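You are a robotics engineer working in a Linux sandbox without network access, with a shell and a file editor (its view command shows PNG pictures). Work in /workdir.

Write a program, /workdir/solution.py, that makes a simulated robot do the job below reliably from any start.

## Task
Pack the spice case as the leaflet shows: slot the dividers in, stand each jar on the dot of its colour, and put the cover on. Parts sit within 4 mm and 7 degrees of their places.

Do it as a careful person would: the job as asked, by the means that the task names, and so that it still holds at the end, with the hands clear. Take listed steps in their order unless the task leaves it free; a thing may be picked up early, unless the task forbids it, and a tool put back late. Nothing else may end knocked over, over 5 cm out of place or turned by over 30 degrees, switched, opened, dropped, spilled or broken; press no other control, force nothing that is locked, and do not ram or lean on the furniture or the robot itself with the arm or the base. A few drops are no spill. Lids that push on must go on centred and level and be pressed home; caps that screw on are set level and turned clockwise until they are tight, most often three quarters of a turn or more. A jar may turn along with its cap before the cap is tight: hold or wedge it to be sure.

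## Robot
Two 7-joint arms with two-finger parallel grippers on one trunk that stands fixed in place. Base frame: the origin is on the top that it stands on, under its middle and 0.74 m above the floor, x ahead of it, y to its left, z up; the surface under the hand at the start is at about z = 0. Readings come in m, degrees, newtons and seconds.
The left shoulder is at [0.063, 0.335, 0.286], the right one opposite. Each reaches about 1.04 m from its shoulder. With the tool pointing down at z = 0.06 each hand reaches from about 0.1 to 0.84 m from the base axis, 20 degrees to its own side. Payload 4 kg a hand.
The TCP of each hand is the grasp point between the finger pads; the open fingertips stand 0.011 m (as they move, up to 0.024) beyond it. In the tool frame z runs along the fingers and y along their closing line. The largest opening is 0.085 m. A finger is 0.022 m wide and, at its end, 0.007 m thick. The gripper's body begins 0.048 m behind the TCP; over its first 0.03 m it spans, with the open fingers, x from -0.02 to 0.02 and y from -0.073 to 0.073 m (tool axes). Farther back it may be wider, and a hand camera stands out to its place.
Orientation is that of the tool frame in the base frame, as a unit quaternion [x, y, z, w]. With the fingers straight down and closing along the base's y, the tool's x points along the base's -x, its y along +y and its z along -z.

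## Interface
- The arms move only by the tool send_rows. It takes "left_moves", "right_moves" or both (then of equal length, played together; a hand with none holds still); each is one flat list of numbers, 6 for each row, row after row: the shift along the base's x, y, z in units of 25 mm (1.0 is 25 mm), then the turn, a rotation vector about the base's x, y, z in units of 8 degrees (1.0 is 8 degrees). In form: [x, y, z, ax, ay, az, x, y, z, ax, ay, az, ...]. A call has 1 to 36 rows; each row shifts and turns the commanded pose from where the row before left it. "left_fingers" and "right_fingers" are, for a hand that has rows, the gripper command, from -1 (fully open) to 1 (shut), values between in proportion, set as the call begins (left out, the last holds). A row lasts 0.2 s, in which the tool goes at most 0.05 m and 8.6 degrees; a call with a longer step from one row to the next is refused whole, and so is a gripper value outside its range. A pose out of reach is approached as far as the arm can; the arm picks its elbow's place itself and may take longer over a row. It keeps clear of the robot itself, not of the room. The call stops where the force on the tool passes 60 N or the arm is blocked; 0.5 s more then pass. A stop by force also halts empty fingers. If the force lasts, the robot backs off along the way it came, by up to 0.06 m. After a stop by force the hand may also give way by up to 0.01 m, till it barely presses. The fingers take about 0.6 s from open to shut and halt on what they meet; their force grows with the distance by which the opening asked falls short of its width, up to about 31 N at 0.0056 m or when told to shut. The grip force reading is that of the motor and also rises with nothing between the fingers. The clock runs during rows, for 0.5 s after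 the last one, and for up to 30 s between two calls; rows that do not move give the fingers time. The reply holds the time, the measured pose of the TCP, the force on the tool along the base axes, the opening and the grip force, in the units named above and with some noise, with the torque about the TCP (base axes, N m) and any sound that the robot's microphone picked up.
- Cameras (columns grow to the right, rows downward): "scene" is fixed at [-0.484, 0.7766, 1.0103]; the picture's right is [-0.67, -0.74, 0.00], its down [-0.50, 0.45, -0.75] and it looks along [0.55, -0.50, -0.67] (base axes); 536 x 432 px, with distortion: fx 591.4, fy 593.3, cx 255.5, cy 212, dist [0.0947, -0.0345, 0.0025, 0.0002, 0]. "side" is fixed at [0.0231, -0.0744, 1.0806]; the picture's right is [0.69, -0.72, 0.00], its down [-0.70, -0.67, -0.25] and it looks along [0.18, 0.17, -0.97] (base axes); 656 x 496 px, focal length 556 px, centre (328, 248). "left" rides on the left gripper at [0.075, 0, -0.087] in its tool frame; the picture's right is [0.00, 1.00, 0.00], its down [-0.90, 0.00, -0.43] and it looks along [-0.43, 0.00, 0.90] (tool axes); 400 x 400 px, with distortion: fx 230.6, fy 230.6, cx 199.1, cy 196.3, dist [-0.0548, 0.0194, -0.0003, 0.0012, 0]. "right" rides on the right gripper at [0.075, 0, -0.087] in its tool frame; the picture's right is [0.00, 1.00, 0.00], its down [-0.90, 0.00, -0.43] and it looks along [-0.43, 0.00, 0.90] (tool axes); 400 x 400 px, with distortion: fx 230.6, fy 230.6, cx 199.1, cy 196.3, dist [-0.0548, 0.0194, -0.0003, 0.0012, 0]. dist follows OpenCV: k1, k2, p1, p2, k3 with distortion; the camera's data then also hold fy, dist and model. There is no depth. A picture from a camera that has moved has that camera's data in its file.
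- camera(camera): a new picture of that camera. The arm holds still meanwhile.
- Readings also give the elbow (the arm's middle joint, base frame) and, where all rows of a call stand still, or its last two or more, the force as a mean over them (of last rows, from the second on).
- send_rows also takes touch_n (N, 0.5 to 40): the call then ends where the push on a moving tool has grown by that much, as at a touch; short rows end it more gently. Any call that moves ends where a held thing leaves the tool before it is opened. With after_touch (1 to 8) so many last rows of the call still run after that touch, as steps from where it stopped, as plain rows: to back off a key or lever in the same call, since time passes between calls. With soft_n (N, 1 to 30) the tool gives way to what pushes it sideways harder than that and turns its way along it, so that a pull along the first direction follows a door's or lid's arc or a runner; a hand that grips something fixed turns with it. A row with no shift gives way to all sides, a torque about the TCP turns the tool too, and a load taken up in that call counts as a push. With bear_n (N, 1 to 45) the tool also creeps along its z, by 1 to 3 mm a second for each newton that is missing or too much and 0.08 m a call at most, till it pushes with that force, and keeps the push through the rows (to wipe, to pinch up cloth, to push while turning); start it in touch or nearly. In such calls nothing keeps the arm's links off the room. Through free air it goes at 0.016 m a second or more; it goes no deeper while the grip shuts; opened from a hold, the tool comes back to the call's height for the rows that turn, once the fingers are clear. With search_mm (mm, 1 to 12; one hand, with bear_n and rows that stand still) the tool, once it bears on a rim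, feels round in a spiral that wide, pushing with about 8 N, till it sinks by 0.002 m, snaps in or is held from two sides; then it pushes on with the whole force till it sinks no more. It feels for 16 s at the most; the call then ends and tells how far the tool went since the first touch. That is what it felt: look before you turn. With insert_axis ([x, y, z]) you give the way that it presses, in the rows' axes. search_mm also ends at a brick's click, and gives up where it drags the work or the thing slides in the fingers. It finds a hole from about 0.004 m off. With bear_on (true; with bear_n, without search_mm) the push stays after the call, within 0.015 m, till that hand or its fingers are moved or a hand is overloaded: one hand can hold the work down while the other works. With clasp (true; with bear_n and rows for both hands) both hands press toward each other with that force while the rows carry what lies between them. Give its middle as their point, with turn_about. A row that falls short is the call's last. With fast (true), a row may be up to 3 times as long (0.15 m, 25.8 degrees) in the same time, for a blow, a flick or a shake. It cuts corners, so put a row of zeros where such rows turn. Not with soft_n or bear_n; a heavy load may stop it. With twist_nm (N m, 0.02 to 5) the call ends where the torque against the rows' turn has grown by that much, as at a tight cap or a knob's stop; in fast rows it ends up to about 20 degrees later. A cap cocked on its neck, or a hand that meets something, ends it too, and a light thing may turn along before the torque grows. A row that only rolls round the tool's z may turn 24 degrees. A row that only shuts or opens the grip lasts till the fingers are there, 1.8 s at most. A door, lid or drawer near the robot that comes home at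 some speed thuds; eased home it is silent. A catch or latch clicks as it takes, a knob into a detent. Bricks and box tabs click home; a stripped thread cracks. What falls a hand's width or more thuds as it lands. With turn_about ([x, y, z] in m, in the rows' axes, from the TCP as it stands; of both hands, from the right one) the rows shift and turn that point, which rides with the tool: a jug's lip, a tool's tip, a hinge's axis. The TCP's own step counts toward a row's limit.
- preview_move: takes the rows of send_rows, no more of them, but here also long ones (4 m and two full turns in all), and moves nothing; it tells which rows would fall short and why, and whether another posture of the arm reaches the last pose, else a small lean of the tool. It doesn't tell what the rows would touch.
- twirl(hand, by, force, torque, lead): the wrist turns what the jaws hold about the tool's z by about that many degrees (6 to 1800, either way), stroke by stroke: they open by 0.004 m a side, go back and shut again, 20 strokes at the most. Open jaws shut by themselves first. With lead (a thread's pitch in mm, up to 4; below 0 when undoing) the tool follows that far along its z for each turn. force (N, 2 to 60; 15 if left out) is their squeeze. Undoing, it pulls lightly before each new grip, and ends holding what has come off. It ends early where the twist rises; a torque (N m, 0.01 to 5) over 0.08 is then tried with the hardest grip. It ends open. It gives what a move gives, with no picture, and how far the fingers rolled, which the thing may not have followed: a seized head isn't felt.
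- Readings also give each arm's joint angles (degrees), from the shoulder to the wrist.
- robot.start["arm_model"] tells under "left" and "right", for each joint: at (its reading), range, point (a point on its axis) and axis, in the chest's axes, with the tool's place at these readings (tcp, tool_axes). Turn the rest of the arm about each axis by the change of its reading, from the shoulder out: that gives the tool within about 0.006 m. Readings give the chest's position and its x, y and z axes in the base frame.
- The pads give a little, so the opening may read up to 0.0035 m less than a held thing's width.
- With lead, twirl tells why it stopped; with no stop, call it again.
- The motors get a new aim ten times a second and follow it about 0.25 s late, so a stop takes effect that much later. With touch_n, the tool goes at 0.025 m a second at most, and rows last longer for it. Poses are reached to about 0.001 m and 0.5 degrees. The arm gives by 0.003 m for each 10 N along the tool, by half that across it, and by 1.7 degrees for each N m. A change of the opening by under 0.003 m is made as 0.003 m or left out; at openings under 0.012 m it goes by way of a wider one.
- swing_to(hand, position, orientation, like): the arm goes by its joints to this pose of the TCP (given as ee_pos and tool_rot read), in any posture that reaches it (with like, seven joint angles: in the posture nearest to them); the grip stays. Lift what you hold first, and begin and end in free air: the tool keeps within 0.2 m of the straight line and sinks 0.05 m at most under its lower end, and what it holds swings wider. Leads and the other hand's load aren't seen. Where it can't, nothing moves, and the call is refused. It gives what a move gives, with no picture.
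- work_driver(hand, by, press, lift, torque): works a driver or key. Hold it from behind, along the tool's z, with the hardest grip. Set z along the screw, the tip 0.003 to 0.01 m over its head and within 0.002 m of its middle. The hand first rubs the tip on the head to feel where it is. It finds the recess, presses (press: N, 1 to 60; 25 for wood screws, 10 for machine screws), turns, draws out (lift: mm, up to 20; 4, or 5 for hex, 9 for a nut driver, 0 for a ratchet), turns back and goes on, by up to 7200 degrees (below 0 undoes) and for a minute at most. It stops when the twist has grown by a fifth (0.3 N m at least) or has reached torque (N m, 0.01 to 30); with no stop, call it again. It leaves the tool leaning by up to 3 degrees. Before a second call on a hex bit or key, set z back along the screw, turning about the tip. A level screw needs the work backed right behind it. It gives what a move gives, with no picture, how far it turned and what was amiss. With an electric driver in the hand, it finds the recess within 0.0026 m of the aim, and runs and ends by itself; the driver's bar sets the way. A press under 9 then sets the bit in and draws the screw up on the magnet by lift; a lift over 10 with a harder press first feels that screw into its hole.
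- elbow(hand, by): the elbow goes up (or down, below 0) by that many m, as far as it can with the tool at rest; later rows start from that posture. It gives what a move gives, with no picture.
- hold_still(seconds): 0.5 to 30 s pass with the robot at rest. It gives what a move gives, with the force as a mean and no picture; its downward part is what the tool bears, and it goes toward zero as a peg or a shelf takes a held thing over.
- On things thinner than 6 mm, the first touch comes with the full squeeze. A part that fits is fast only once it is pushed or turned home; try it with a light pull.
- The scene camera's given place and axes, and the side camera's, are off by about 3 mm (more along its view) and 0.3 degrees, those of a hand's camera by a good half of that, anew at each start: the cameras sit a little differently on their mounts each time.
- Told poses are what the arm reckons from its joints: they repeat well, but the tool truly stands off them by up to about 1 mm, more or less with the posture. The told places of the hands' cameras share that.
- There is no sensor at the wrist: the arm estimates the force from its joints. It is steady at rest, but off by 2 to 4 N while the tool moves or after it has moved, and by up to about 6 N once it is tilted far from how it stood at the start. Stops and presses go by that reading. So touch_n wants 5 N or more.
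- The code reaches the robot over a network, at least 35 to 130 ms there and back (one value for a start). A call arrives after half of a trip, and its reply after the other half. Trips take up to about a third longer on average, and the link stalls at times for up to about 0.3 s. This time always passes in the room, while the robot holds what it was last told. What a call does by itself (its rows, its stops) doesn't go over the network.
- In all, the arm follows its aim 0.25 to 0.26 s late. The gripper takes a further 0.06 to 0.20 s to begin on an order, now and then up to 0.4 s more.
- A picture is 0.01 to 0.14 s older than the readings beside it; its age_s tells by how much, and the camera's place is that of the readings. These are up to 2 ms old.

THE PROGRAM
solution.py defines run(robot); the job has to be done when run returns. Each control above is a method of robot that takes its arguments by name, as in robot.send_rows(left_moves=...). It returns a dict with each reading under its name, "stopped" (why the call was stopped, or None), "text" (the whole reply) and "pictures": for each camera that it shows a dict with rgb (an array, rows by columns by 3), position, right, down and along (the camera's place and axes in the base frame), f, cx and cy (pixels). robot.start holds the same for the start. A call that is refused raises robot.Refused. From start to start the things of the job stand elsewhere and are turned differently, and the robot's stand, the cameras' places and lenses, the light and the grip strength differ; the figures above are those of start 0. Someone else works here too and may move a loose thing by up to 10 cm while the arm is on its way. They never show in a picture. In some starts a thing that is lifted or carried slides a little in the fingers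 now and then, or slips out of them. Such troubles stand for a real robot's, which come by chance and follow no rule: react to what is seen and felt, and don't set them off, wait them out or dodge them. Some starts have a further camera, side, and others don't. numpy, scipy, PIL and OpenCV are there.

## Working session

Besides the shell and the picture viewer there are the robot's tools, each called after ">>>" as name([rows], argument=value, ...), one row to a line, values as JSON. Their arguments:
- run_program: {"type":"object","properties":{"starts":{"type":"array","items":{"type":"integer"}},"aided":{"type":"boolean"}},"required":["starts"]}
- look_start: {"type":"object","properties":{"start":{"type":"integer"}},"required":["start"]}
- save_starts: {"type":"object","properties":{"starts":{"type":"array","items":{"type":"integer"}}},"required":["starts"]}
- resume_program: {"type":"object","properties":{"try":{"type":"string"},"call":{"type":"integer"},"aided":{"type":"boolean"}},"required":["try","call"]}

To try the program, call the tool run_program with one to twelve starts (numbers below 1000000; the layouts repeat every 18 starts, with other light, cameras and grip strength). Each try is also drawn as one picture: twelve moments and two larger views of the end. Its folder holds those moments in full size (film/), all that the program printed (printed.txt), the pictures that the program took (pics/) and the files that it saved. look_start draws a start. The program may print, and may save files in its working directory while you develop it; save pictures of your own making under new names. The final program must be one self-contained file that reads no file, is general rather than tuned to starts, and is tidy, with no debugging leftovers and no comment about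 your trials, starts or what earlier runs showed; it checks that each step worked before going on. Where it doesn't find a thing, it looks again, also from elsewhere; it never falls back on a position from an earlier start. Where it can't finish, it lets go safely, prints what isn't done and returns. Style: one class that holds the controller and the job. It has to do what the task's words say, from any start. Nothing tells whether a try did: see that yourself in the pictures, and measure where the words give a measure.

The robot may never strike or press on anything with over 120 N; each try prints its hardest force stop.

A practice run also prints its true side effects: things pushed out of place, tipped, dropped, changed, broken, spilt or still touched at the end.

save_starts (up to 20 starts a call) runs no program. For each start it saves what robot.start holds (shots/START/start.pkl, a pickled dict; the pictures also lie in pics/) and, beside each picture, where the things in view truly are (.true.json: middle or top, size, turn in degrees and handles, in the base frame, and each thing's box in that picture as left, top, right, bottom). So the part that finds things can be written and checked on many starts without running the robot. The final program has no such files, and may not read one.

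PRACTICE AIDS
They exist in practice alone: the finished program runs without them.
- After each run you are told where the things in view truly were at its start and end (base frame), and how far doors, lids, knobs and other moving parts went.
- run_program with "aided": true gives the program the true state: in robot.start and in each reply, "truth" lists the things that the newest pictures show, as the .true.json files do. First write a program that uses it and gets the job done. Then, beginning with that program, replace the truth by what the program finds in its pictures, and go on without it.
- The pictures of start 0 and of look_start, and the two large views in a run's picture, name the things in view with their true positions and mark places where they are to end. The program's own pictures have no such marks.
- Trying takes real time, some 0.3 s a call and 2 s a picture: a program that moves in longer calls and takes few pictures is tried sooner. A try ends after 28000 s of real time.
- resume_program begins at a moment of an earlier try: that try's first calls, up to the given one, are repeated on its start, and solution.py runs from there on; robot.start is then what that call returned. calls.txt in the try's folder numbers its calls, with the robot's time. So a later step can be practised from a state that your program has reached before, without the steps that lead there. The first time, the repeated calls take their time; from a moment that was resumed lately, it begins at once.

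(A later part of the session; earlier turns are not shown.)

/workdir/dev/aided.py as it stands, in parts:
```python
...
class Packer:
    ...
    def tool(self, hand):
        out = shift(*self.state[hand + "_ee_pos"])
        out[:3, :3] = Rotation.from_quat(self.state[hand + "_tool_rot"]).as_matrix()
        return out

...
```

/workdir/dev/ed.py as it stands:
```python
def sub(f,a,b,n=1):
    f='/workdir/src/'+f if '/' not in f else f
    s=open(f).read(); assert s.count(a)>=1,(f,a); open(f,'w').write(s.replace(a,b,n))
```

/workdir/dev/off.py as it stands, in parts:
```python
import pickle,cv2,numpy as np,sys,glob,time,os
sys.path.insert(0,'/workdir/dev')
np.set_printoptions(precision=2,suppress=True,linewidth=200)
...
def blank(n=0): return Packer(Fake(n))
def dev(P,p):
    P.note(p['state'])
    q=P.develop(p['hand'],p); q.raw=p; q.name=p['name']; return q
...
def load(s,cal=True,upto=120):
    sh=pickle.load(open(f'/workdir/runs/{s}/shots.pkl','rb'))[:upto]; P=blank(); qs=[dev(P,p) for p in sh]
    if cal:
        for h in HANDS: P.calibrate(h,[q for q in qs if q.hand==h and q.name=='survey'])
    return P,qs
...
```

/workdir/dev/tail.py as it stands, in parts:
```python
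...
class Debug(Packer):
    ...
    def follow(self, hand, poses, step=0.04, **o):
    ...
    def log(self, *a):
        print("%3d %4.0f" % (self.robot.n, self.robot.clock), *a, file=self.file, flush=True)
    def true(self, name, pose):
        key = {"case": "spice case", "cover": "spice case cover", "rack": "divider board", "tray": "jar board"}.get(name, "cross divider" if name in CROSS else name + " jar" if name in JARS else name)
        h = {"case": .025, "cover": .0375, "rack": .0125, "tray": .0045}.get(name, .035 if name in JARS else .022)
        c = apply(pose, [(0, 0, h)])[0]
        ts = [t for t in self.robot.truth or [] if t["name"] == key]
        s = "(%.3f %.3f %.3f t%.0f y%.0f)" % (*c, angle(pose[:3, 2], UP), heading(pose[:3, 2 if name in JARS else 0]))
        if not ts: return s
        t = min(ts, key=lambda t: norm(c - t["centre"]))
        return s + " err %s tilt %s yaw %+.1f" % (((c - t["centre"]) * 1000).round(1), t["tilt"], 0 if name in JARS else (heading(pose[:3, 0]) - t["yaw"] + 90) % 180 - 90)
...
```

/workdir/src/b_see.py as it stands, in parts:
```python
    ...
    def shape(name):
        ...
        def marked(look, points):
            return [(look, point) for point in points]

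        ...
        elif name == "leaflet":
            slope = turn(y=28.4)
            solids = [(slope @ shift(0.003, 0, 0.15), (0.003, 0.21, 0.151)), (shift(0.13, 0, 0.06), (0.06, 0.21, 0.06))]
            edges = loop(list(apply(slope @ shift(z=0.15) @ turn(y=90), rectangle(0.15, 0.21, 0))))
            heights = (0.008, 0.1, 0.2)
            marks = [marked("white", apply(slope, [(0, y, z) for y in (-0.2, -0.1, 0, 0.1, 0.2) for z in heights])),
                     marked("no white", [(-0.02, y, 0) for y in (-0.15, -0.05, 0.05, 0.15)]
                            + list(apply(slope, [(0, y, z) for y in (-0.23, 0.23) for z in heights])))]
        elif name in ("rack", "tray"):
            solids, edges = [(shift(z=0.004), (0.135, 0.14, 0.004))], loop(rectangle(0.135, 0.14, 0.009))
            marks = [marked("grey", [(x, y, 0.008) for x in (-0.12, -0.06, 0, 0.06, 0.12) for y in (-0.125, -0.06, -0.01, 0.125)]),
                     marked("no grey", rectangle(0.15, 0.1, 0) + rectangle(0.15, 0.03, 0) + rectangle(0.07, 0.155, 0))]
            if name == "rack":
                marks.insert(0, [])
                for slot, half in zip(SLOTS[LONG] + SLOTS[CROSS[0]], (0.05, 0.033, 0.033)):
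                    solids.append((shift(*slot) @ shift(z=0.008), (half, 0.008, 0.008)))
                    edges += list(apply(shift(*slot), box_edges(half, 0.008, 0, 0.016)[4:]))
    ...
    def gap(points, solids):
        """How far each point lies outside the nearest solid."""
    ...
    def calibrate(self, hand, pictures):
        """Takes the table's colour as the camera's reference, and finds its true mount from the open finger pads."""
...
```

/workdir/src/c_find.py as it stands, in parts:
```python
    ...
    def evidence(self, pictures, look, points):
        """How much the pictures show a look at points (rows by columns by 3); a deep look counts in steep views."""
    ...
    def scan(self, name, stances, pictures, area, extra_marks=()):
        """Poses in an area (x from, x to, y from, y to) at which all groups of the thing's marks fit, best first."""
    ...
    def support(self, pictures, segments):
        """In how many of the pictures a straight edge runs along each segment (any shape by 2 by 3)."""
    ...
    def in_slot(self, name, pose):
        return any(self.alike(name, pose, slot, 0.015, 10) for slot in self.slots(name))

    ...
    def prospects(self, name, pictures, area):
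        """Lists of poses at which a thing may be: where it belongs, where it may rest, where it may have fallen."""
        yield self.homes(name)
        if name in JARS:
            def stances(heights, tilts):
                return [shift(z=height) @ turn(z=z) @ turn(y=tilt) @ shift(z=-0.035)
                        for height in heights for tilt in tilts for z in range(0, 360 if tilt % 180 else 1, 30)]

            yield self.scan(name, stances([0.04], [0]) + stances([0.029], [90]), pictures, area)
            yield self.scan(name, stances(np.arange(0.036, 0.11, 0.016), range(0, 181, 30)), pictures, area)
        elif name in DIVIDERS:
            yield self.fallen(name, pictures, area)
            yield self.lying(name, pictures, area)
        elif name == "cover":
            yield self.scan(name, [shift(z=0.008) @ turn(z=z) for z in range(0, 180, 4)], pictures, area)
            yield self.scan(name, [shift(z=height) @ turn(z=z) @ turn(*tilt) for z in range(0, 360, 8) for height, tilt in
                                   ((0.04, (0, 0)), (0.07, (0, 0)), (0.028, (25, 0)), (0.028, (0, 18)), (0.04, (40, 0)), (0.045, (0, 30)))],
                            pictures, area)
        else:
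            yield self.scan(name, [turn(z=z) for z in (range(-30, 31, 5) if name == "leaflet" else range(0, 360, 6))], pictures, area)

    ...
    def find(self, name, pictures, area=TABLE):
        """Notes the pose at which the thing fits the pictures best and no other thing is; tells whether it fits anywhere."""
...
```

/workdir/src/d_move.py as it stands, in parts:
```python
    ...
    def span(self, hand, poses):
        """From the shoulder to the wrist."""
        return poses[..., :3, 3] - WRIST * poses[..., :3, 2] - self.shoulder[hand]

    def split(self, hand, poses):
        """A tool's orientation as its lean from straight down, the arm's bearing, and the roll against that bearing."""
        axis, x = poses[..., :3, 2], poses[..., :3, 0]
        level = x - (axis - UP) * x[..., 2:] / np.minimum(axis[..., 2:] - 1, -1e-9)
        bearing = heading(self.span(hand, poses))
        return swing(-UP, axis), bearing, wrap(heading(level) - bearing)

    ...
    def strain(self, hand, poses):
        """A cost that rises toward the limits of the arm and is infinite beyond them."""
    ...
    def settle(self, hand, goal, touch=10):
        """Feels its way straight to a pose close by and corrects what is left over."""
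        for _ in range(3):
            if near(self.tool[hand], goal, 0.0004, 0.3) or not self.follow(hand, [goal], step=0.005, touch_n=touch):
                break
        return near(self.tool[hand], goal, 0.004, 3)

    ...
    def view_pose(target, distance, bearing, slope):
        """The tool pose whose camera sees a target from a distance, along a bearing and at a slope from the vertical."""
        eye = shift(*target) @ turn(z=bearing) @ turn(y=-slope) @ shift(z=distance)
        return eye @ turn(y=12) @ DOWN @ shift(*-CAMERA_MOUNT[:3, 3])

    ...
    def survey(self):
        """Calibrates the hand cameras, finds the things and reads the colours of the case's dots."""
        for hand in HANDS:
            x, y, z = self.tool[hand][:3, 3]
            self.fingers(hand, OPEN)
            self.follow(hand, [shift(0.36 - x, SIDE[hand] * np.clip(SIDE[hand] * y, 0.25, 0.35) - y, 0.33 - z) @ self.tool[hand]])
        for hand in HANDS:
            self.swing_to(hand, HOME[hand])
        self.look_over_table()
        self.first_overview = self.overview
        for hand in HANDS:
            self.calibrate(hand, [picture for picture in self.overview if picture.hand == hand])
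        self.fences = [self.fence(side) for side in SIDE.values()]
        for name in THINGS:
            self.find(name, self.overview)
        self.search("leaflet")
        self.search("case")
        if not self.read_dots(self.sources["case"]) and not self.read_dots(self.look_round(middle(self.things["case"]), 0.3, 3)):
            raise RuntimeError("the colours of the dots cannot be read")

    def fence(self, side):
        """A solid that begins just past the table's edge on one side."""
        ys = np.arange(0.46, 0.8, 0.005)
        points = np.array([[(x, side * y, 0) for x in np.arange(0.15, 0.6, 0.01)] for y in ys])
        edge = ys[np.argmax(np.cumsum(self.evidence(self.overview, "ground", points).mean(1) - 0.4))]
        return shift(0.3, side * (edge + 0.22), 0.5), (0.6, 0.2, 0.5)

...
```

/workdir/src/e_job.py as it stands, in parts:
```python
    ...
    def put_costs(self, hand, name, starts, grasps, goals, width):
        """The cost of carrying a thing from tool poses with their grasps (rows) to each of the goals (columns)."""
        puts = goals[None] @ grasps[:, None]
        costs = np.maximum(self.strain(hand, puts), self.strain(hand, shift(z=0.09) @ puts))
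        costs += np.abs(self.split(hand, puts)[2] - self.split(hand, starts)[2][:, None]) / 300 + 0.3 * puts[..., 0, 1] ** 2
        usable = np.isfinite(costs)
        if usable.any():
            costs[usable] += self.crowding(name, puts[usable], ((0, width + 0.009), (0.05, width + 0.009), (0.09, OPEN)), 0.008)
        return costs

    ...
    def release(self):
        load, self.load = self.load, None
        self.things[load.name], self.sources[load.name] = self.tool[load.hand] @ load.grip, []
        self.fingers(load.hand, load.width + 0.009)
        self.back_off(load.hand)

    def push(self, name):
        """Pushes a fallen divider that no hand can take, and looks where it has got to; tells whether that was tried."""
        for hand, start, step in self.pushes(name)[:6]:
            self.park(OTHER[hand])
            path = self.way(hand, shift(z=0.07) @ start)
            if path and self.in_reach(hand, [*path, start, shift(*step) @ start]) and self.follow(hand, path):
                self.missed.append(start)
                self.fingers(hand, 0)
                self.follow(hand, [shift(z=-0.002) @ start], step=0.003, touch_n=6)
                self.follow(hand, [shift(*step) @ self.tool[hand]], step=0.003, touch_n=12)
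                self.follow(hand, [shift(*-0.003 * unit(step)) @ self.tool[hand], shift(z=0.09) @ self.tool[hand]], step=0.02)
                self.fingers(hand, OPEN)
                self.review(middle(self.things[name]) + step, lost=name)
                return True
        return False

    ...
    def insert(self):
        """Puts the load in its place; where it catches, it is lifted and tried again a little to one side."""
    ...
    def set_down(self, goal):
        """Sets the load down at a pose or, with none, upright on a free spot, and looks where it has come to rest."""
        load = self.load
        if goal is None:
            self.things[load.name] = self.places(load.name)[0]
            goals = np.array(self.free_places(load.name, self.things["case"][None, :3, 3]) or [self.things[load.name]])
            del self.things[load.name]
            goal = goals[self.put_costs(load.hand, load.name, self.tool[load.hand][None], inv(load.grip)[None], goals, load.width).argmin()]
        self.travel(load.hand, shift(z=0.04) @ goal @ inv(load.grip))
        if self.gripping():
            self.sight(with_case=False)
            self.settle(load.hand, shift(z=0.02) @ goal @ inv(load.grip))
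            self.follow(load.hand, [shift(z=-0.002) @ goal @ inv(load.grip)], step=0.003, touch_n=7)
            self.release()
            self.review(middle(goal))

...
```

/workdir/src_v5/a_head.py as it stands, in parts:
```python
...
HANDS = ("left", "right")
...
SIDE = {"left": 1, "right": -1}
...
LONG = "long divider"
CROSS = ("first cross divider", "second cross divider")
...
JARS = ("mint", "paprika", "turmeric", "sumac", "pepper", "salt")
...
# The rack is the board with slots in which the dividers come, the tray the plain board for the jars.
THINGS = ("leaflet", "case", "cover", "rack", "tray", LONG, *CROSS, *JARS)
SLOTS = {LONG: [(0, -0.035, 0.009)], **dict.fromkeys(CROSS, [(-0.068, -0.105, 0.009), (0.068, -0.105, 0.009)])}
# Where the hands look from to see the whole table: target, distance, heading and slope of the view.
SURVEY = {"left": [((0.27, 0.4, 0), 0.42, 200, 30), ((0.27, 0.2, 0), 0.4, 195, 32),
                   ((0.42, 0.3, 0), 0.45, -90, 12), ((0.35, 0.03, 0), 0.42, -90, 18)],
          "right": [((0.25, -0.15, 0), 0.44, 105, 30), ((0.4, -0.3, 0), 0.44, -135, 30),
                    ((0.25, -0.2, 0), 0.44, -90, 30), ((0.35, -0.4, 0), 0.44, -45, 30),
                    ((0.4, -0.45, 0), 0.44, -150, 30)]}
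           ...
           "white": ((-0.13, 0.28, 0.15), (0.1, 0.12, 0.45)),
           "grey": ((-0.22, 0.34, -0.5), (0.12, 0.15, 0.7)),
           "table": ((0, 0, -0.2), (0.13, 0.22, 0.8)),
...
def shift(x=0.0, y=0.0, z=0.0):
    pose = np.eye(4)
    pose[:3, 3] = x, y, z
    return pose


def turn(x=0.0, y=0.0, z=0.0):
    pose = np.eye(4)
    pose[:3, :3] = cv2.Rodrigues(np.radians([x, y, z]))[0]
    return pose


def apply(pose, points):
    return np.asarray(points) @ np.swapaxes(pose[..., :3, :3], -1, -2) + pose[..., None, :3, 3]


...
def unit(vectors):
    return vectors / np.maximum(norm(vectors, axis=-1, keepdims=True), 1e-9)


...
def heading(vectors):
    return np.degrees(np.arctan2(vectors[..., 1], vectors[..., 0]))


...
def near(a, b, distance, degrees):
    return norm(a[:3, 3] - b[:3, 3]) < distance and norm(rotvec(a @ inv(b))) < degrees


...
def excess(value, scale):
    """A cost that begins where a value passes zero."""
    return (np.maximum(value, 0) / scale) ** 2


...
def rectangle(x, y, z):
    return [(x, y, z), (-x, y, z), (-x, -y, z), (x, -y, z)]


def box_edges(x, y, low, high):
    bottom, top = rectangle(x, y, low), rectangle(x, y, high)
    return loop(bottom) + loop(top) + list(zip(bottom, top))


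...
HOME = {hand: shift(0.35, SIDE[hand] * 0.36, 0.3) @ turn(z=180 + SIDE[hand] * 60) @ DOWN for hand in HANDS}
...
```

View /workdir/view/v.png

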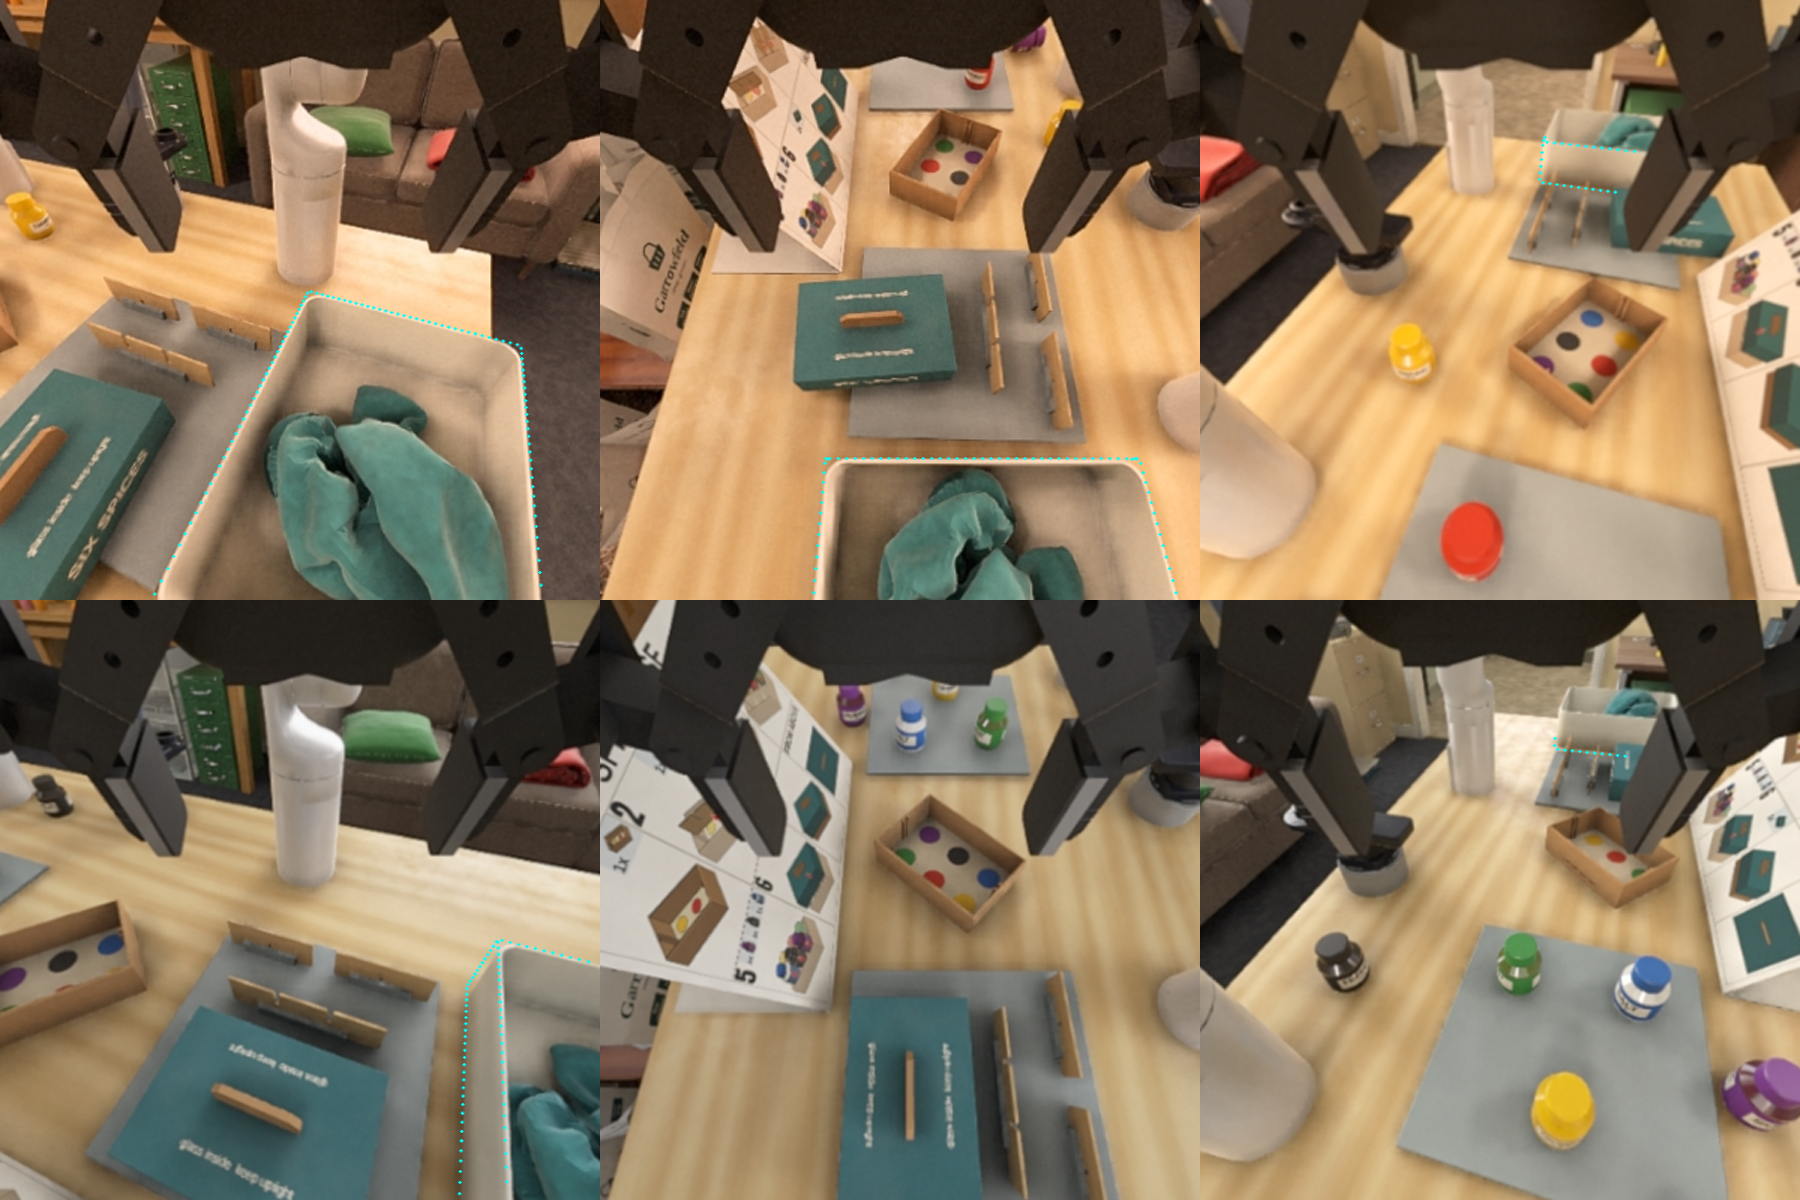

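```bash
cd /workdir; cat > /tmp/e1.py <<'E'
import sys; sys.path.insert(0,'/workdir/dev')
from ed import sub
sub('a_head.py','''THINGS = ("leaflet", "case", "cover", "rack", "tray", LONG, *CROSS, *JARS)''','''THINGS = ("leaflet", "case", "cover", "rack", "tray", "basket", LONG, *CROSS, *JARS)''')
sub('a_head.py','''           "grey": (''','''           "cream": ((-0.11, 0.21, -0.1), (0.09, 0.1, 0.5)),
           "grey": (''')
sub('b_see.py','''        elif name in ("rack", "tray"):''','''        elif name == "basket":
            solids, edges = [(shift(z=0.045), (0.145, 0.11, 0.045))], box_edges(0.145, 0.11, 0, 0.09)[:8]
            marks = [marked("cream", rectangle(0.141, 0.1, 0.07) + rectangle(0.141, 0.04, 0.07) + rectangle(0.07, 0.106, 0.07)),
                     marked("no cream", rectangle(0.17, 0.05, 0.07) + rectangle(0.07, 0.135, 0.07)),
                     marked("teal", rectangle(0.03, 0.03, 0.04))]
        elif name in ("rack", "tray"):''')
sub('c_find.py','''            yield self.scan(name, [turn(z=z) for z in (range(-30, 31, 5) if name == "leaflet" else range(0, 360, 6))], pictures, area)''',
'''            turns = range(-30, 31, 5) if name in ("leaflet", "basket") else range(0, 360, 6)
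            yield self.scan(name, [turn(z=z) for z in turns], pictures, area)''')
E
python /tmp/e1.py; cat > dev/t47.py <<'E'
from off import *
for s in sys.argv[1:]:
    sh=pickle.load(open(f'/workdir/runs/{s}/shots.pkl','rb')); n=sum(p['name']=='survey' for p in sh[:9]); P=blank(); sv=[dev(P,p) for p in sh[:n]]
    for h in HANDS: P.calibrate(h,[q for q in sv if q.hand==h])
    P.overview=sv; P.things={k:v for k,v in sh[n]['things'].items() if k in THINGS[:5]}; P.cells=sh[n]['cells']
    b=[t['centre'] for p in sh[:9] for t in p['truth'] if 'basket' in t['name']]
    ref=P.refine; log=[]
    def spy(*a):
        g=ref(*a); log.append(g); return g
    P.refine=spy; t0=time.time(); ok=P.find('basket',sv)
    print(s,b and b[0],ok and ((P.things['basket'][:2,3]-b[0][:2])*1000).round(),ok and round(heading(P.things['basket'][:3,0])),['q%.0f c%.0f n%d%s'%(g.quality*100,g.colour*100,g.seen,'*'*int(g.likely)) for g in log][:5],'%.1fs'%(time.time()-t0))
E
timeout 570 dev/both.sh t47.py 019_start123 019_start129 019_start131 019_start135 019_start137 020_start125 020_start127 020_start130 020_start132 020_start139 020_start142 018_start113 018_start115 018_start116 018_start119 018_start120 018_start122
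```

```text
019_start123 [0.345, 0.542, 0.045] [3. 0.] 0 ['q73 c51 n219*', 'q26 c55 n377', 'q27 c44 n367', 'q33 c36 n256', 'q39 c41 n423'] 2.4s
019_start131 [0.345, 0.692, 0.045] False False ['q22 c56 n226', 'q27 c44 n204', 'q20 c49 n295', 'q22 c55 n234', 'q24 c51 n246'] 2.0s
019_start137 [0.345, 0.692, 0.045] False False ['q41 c21 n205', 'q26 c39 n180', 'q21 c50 n201', 'q25 c43 n193', 'q24 c44 n169'] 2.0s
020_start127 [0.345, 0.492, 0.045] [-0. -0.] 0 ['q21 c54 n326', 'q74 c56 n258*', 'q74 c56 n258*', 'q25 c53 n327', 'q24 c54 n378'] 2.4s
020_start132 [0.345, 0.592, 0.045] [4. 1.] 0 ['q20 c54 n274', 'q17 c53 n237', 'q24 c58 n180', 'q19 c46 n203', 'q16 c49 n246'] 1.9s
020_start142 [0.345, 0.542, 0.045] [4. 3.] 0 ['q33 c52 n347', 'q32 c47 n326', 'q25 c50 n300', 'q36 c46 n339', 'q71 c48 n218*'] 2.3s
018_start115 [0.345, 0.592, 0.045] [3. 4.] 0 ['q28 c45 n365', 'q26 c50 n338', 'q28 c42 n307', 'q22 c49 n398', 'q24 c49 n306'] 1.7s
018_start119 [0.345, 0.692, 0.045] False False ['q22 c47 n193', 'q22 c42 n216', 'q22 c19 n173', 'q24 c44 n193', 'q40 c30 n205'] 1.9s
018_start122 [0.345, 0.492, 0.045] [4. 0.] 0 ['q23 c66 n259', 'q70 c66 n250*', 'q22 c57 n241'] 0.7s
019_start129 [0.345, 0.492, 0.045] [4. 1.] 0 ['q20 c49 n327', 'q73 c63 n250*', 'q28 c61 n270'] 0.9s
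019_start135 [0.345, 0.492, 0.045] [ 4. -0.] 0 ['q45 c50 n254', 'q72 c62 n251*', 'q20 c58 n369'] 0.9s
020_start125 [0.345, 0.592, 0.045] False False ['q25 c43 n357', 'q30 c56 n314', 'q39 c40 n335', 'q27 c51 n350', 'q22 c50 n390'] 2.3s
020_start130 [0.345, 0.492, 0.045] [ 3. -0.] 0 ['q72 c58 n250*', 'q36 c48 n246', 'q19 c44 n316', 'q21 c49 n234', 'q24 c51 n277'] 2.2s
020_start139 [0.345, 0.642, 0.045] False False ['q26 c51 n243', 'q25 c56 n252', 'q24 c53 n289', 'q24 c50 n291', 'q29 c50 n229'] 2.1s
018_start113 [0.345, 0.692, 0.045] False False ['q21 c48 n208', 'q20 c48 n273', 'q18 c52 n241', 'q16 c55 n221', 'q23 c47 n231'] 2.0s
018_start116 [0.345, 0.492, 0.045] [ 3. -0.] 0 ['q30 c66 n253', 'q72 c67 n240*', 'q25 c55 n240'] 0.7s
018_start120 [0.345, 0.592, 0.045] [2. 4.] 0 ['q23 c51 n238', 'q27 c47 n301', 'q43 c27 n270', 'q25 c46 n219', 'q29 c44 n278'] 1.9s
```

```bash
cd /workdir; cat > /tmp/e1.py <<'E'
import sys; sys.path.insert(0,'/workdir/dev')
from ed import sub
sub('b_see.py','''            marks = [marked("cream", rectangle(0.141, 0.1, 0.07) + rectangle(0.141, 0.04, 0.07) + rectangle(0.07, 0.106, 0.07)),
                     marked("no cream", rectangle(0.17, 0.05, 0.07) + rectangle(0.07, 0.135, 0.07)),
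                     marked("teal", rectangle(0.03, 0.03, 0.04))]''',
'''            walls = [(x, -0.106) for x in (-0.135, -0.09, -0.03, 0.03)] + [(-0.141, y) for y in (-0.09, -0.04)]
            marks = [marked("cream", [(*point, z) for point in walls for z in (0.05, 0.08)]),
                     marked("no cream", [(x, -0.125, 0.09) for x in (-0.13, -0.08, -0.03)]),
                     marked("table", [(-0.162, y, 0.09) for y in (-0.1, -0.06, -0.02)])]''')
E
python /tmp/e1.py; timeout 570 dev/both.sh t47.py 019_start123 019_start129 019_start131 019_start135 019_start137 020_start125 020_start127 020_start130 020_start132 020_start139 020_start142 018_start113 018_start115 018_start116 018_start119 018_start120 018_start122
```

```text
019_start123 [0.345, 0.542, 0.045] [92.  0.] 0 ['q26 c58 n176', 'q22 c54 n55', 'q23 c59 n211', 'q23 c37 n79', 'q27 c48 n123'] 2.0s
019_start131 [0.345, 0.692, 0.045] False False ['q19 c54 n112', 'q29 c59 n173', 'q18 c58 n86', 'q12 c70 n39', 'q25 c54 n85'] 1.7s
019_start137 [0.345, 0.692, 0.045] False False ['q16 c62 n38', 'q19 c63 n142', 'q12 c63 n32', 'q23 c48 n70', 'q14 c63 n39'] 1.6s
020_start127 [0.345, 0.492, 0.045] [-0. -0.] 0 ['q23 c68 n276', 'q74 c73 n258*', 'q27 c73 n261'] 0.8s
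020_start132 [0.345, 0.592, 0.045] [4. 1.] 0 ['q19 c60 n39', 'q30 c50 n125', 'q29 c60 n182', 'q14 c61 n45', 'q64 c52 n185*'] 1.8s
020_start142 [0.345, 0.542, 0.045] [-0.  3.] 0 ['q70 c71 n217*', 'q34 c67 n236', 'q24 c73 n233'] 0.9s
018_start115 [0.345, 0.592, 0.045] False False ['q20 c65 n65', 'q39 c58 n223', 'q17 c65 n50', 'q34 c63 n205', 'q24 c61 n215'] 1.8s
018_start119 [0.345, 0.692, 0.045] False False ['q19 c54 n243', 'q28 c57 n175', 'q27 c33 n76', 'q15 c58 n39', 'q19 c42 n86'] 1.7s
018_start122 [0.345, 0.492, 0.045] [4. 0.] 0 ['q70 c69 n250*', 'q21 c55 n265', 'q25 c60 n249'] 0.8s
019_start129 [0.345, 0.492, 0.045] [4. 1.] 0 ['q73 c70 n250*', 'q31 c66 n262', 'q73 c70 n250*'] 1.1s
019_start135 [0.345, 0.492, 0.045] [ 4. -0.] 0 ['q72 c66 n251*', 'q17 c59 n113', 'q18 c64 n122'] 0.9s
020_start125 [0.345, 0.592, 0.045] False False ['q19 c58 n59', 'q29 c53 n296', 'q22 c52 n72', 'q21 c58 n62', 'q17 c57 n71'] 1.7s
020_start130 [0.345, 0.492, 0.045] [ 3. -0.] 0 ['q72 c50 n250*', 'q32 c51 n73', 'q23 c38 n169', 'q25 c55 n88', 'q24 c54 n277'] 2.2s
020_start139 [0.345, 0.642, 0.045] [5. 1.] 0 ['q71 c68 n86*', 'q29 c69 n158', 'q18 c54 n56'] 0.7s
018_start113 [0.345, 0.692, 0.045] False False ['q15 c69 n42', 'q10 c70 n40', 'q14 c65 n38', 'q35 c51 n261', 'q17 c61 n149'] 1.7s
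018_start116 [0.345, 0.492, 0.045] [ 3. -0.] 0 ['q38 c65 n174', 'q22 c53 n249', 'q72 c65 n240*'] 0.8s
018_start120 [0.345, 0.592, 0.045] False False ['q18 c61 n55', 'q17 c60 n49', 'q25 c54 n263', 'q37 c44 n58', 'q39 c48 n209'] 1.6s
```

```bash
cd /workdir; cat > /tmp/e1.py <<'E'
import sys; sys.path.insert(0,'/workdir/dev')
from ed import sub
sub('c_find.py','''        else:
            turns = range(-30, 31, 5) if name in ("leaflet", "basket") else range(0, 360, 6)
            yield self.scan(name, [turn(z=z) for z in turns], pictures, area)''','''        elif name == "basket":
            poses = np.array([shift(x, y) for x in np.arange(0.25, 0.45, 0.004) for y in np.arange(0.4, 0.8, 0.004)])
            yield poses[np.argsort(-self.support(pictures, apply(poses[:, None], self.shapes[name].edges)).sum(1))[:200]]
        else:
            yield self.scan(name, [turn(z=z) for z in (range(-30, 31, 5) if name == "leaflet" else range(0, 360, 6))], pictures, area)''')
s=open('/workdir/src/b_see.py').read()
a=s.index('            walls = [(x, -0.106)'); b=s.index('        elif name in ("rack", "tray")')
s=s[:a]+'''            marks = [marked("cream", [(x, -0.106, z) for x in (-0.12, -0.06, 0) for z in (0.05, 0.08)])]\n'''+s[b:]
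open('/workdir/src/b_see.py','w').write(s)
E
python /tmp/e1.py; timeout 570 dev/both.sh t47.py 019_start123 019_start129 019_start131 019_start135 019_start137 020_start125 020_start127 020_start130 020_start132 020_start139 020_start142 018_start113 018_start115 018_start116 018_start119 018_start120 018_start122
```

```text
019_start123 [0.345, 0.542, 0.045] [3. 0.] 0 ['q73 c58 n219*', 'q45 c23 n208', 'q46 c59 n283', 'q73 c58 n219*', 'q51 c61 n256*'] 2.4s
019_start131 [0.345, 0.692, 0.045] False False ['q24 c9 n273', 'q26 c6 n263', 'q26 c7 n264', 'q28 c9 n232', 'q26 c4 n258'] 1.3s
019_start137 [0.345, 0.692, 0.045] False False ['q25 c3 n288', 'q24 c1 n270', 'q30 c12 n235', 'q33 c2 n228', 'q33 c3 n238'] 1.8s
020_start127 [0.345, 0.492, 0.045] [-0. -0.] 0 ['q74 c79 n258*', 'q47 c48 n330', 'q52 c53 n303*'] 0.9s
020_start132 [0.345, 0.592, 0.045] [4. 1.] 0 ['q64 c50 n185*', 'q40 c37 n197', 'q52 c48 n191*', 'q51 c40 n196', 'q47 c37 n209'] 2.2s
020_start142 [0.345, 0.542, 0.045] [4. 3.] 0 ['q69 c46 n217*', 'q48 c52 n274*', 'q60 c54 n225*', 'q54 c42 n244', 'q30 c30 n218'] 1.8s
018_start115 [0.345, 0.592, 0.045] [3. 4.] 0 ['q22 c12 n285', 'q39 c40 n190', 'q60 c67 n140*'] 0.6s
018_start119 [0.345, 0.692, 0.045] False False ['q25 c7 n284', 'q27 c4 n260', 'q36 c2 n229', 'q25 c4 n263', 'q41 c3 n244'] 1.7s
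018_start122 [0.345, 0.492, 0.045] [4. 0.] 0 ['q69 c64 n250*', 'q40 c47 n336', 'q47 c59 n291'] 0.9s
019_start129 [0.345, 0.492, 0.045] [4. 1.] 0 ['q73 c68 n250*', 'q40 c31 n262', 'q46 c66 n317'] 0.9s
019_start135 [0.345, 0.492, 0.045] [ 4. -0.] 0 ['q72 c68 n251*', 'q46 c59 n326', 'q44 c24 n254'] 0.9s
020_start125 [0.345, 0.592, 0.045] False False ['q27 c6 n287', 'q62 c36 n146', 'q40 c39 n185', 'q30 c1 n270', 'q48 c47 n154'] 2.3s
020_start130 [0.345, 0.492, 0.045] [ 3. -0.] 0 ['q73 c67 n250*', 'q72 c67 n250*', 'q45 c47 n323'] 0.9s
020_start139 [0.345, 0.642, 0.045] False False ['q37 c5 n282', 'q35 c8 n267', 'q33 c4 n267', 'q24 c7 n249', 'q47 c0 n242'] 1.8s
018_start113 [0.345, 0.692, 0.045] False False ['q24 c5 n272', 'q27 c6 n262', 'q27 c6 n262', 'q24 c4 n257', 'q28 c4 n243'] 1.4s
018_start116 [0.345, 0.492, 0.045] [ 3. -0.] 0 ['q72 c90 n240*', 'q46 c64 n313', 'q50 c70 n277*'] 0.8s
018_start120 [0.345, 0.592, 0.045] [2. 4.] 0 ['q68 c37 n177*', 'q24 c2 n277', 'q44 c31 n219', 'q56 c49 n179*', 'q36 c4 n153'] 2.0s
```

```bash
cd /workdir; cat > /tmp/e1.py <<'E'
import sys; sys.path.insert(0,'/workdir/dev')
from ed import sub
sub('a_head.py','''SURVEY = {"left": [((0.27, 0.4, 0), 0.42, 200, 30), ((0.27, 0.2, 0), 0.4, 195, 32),
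                   ((0.42, 0.3, 0), 0.45, -90, 12), ((0.35, 0.03, 0), 0.42, -90, 18)],''',
'''SURVEY = {"left": [((0.37, 0.48, 0), 0.44, 70, 30), ((0.27, 0.4, 0), 0.42, 200, 30),
                   ((0.27, 0.2, 0), 0.4, 195, 32), ((0.42, 0.3, 0), 0.45, -90, 12),
                   ((0.35, 0.03, 0), 0.42, -90, 18)],''')
sub('e_job.py','''                self.follow(hand, [shift(*step) @ self.tool[hand]], step=0.003, touch_n=12)
                self.follow(hand, [shift(*-0.003 * unit(step)) @ self.tool[hand], shift(z=0.09) @ self.tool[hand]], step=0.02)
''','''                if near(self.tool[hand], start, 0.012, 5):
                    self.follow(hand, [shift(*step) @ self.tool[hand]], step=0.003, touch_n=12)
                self.follow(hand, [shift(*-0.003 * unit(step)) @ self.tool[hand], shift(z=0.09) @ self.tool[hand]], step=0.02)
''')
sub('e_job.py','''        costs += np.abs(self.split(hand, puts)[2] - self.split(hand, starts)[2][:, None]) / 300 + 0.3 * puts[..., 0, 1] ** 2
''','''        costs += np.abs(self.split(hand, puts)[2] - self.split(hand, starts)[2][:, None]) / 300
        # The other hand has to watch from the side, which a wrist that leans its way would block.
        costs += 0.3 * puts[..., 0, 1] ** 2 + excess(SIDE[hand] * puts[..., 1, 2] - 0.25, 0.25)
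''')
sub('e_job.py','''            self.settle(load.hand, shift(z=0.02) @ goal @ inv(load.grip))
            self.follow(load.hand, [shift(z=-0.002) @ goal @ inv(load.grip)], step=0.003, touch_n=7)
            self.release()
''','''            for offset in (0, 0.001, -0.001, 0.002, -0.002):
                put = goal @ shift(y=offset) @ inv(load.grip)
                self.settle(load.hand, shift(z=0.02) @ put)
                self.follow(load.hand, [shift(z=-0.002) @ put], step=0.003, touch_n=7)
                if not self.in_slot(load.name, goal) or near(self.tool[load.hand], put, 0.005, 5):
                    break
            self.release()
''')
E
python /tmp/e1.py; sed -i 's/^INJECT = .*/INJECT = ("paprika", "salt", "cover")/' dev/tail.py; dev/build.sh; python - <<'E'
import sys; sys.path.insert(0,'/workdir/dev')
from off import *
P=blank()
for h in HANDS:
    for v in SURVEY[h]:
        T=P.view_pose(*v); print(h,v,T[:3,3],P.strain(h,T).round(2),P.split(h,T)[2].round(),norm(P.span(h,T)).round(3))
    print(P.split(h,HOME[h])[2])
E
```

```text
1828 solution.py
left ((0.37, 0.48, 0), 0.44, 70, 30) [0.33 0.37 0.32] 0.0 -96.0 0.408
left ((0.27, 0.4, 0), 0.42, 200, 30) [0.37 0.44 0.3 ] 0.0 1.0 0.527
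left ((0.27, 0.2, 0), 0.4, 195, 32) [0.38 0.23 0.28] 0.0 26.0 0.513
left ((0.42, 0.3, 0), 0.45, -90, 12) [0.42 0.32 0.35] 0.0 93.0 0.519
left ((0.35, 0.03, 0), 0.42, -90, 18) [0.35 0.08 0.32] 0.0 128.0 0.501
54.96918554493928
right ((0.25, -0.15, 0), 0.44, 105, 30) [ 0.28 -0.27  0.32] 0.0 -69.0 0.411
right ((0.4, -0.3, 0), 0.44, -135, 30) [ 0.49 -0.21  0.32] 0.13 24.0 0.621
right ((0.25, -0.2, 0), 0.44, -90, 30) [ 0.25 -0.08  0.32] 0.0 28.0 0.518
right ((0.35, -0.4, 0), 0.44, -45, 30) [ 0.26 -0.31  0.32] 0.0 102.0 0.367
right ((0.4, -0.45, 0), 0.44, -150, 30) [ 0.51 -0.39  0.32] 0.09 31.0 0.621
-55.03884419533655
```

```bash
cd /workdir; cat > /tmp/e1.py <<'E'
import sys; sys.path.insert(0,'/workdir/dev')
from ed import sub
sub('d_move.py','''        self.fences = [self.fence(side) for side in SIDE.values()]
        for name in THINGS:
            self.find(name, self.overview)
''','''        for name in THINGS:
            self.find(name, self.overview)
        self.fences = [self.fence(side) for side in SIDE.values()]
''')
sub('d_move.py','''        edge = ys[np.argmax(np.cumsum(self.evidence(self.overview, "ground", points).mean(1) - 0.4))]
''','''        table = np.maximum(self.evidence(self.overview, "ground", points), self.gap(points, self.solids(self.things)) < 0.001)
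        edge = ys[np.argmax(np.cumsum(table.mean(1) - 0.4))]
''')
sub('/workdir/dev/tail.py','''"rack": "divider board",''','''"rack": "divider board", "basket": "clothes basket",''')
sub('/workdir/dev/tail.py','''"rack": .0125,''','''"rack": .0125, "basket": .045,''')
E
python /tmp/e1.py; dev/build.sh
```

```text
1829 solution.py
```

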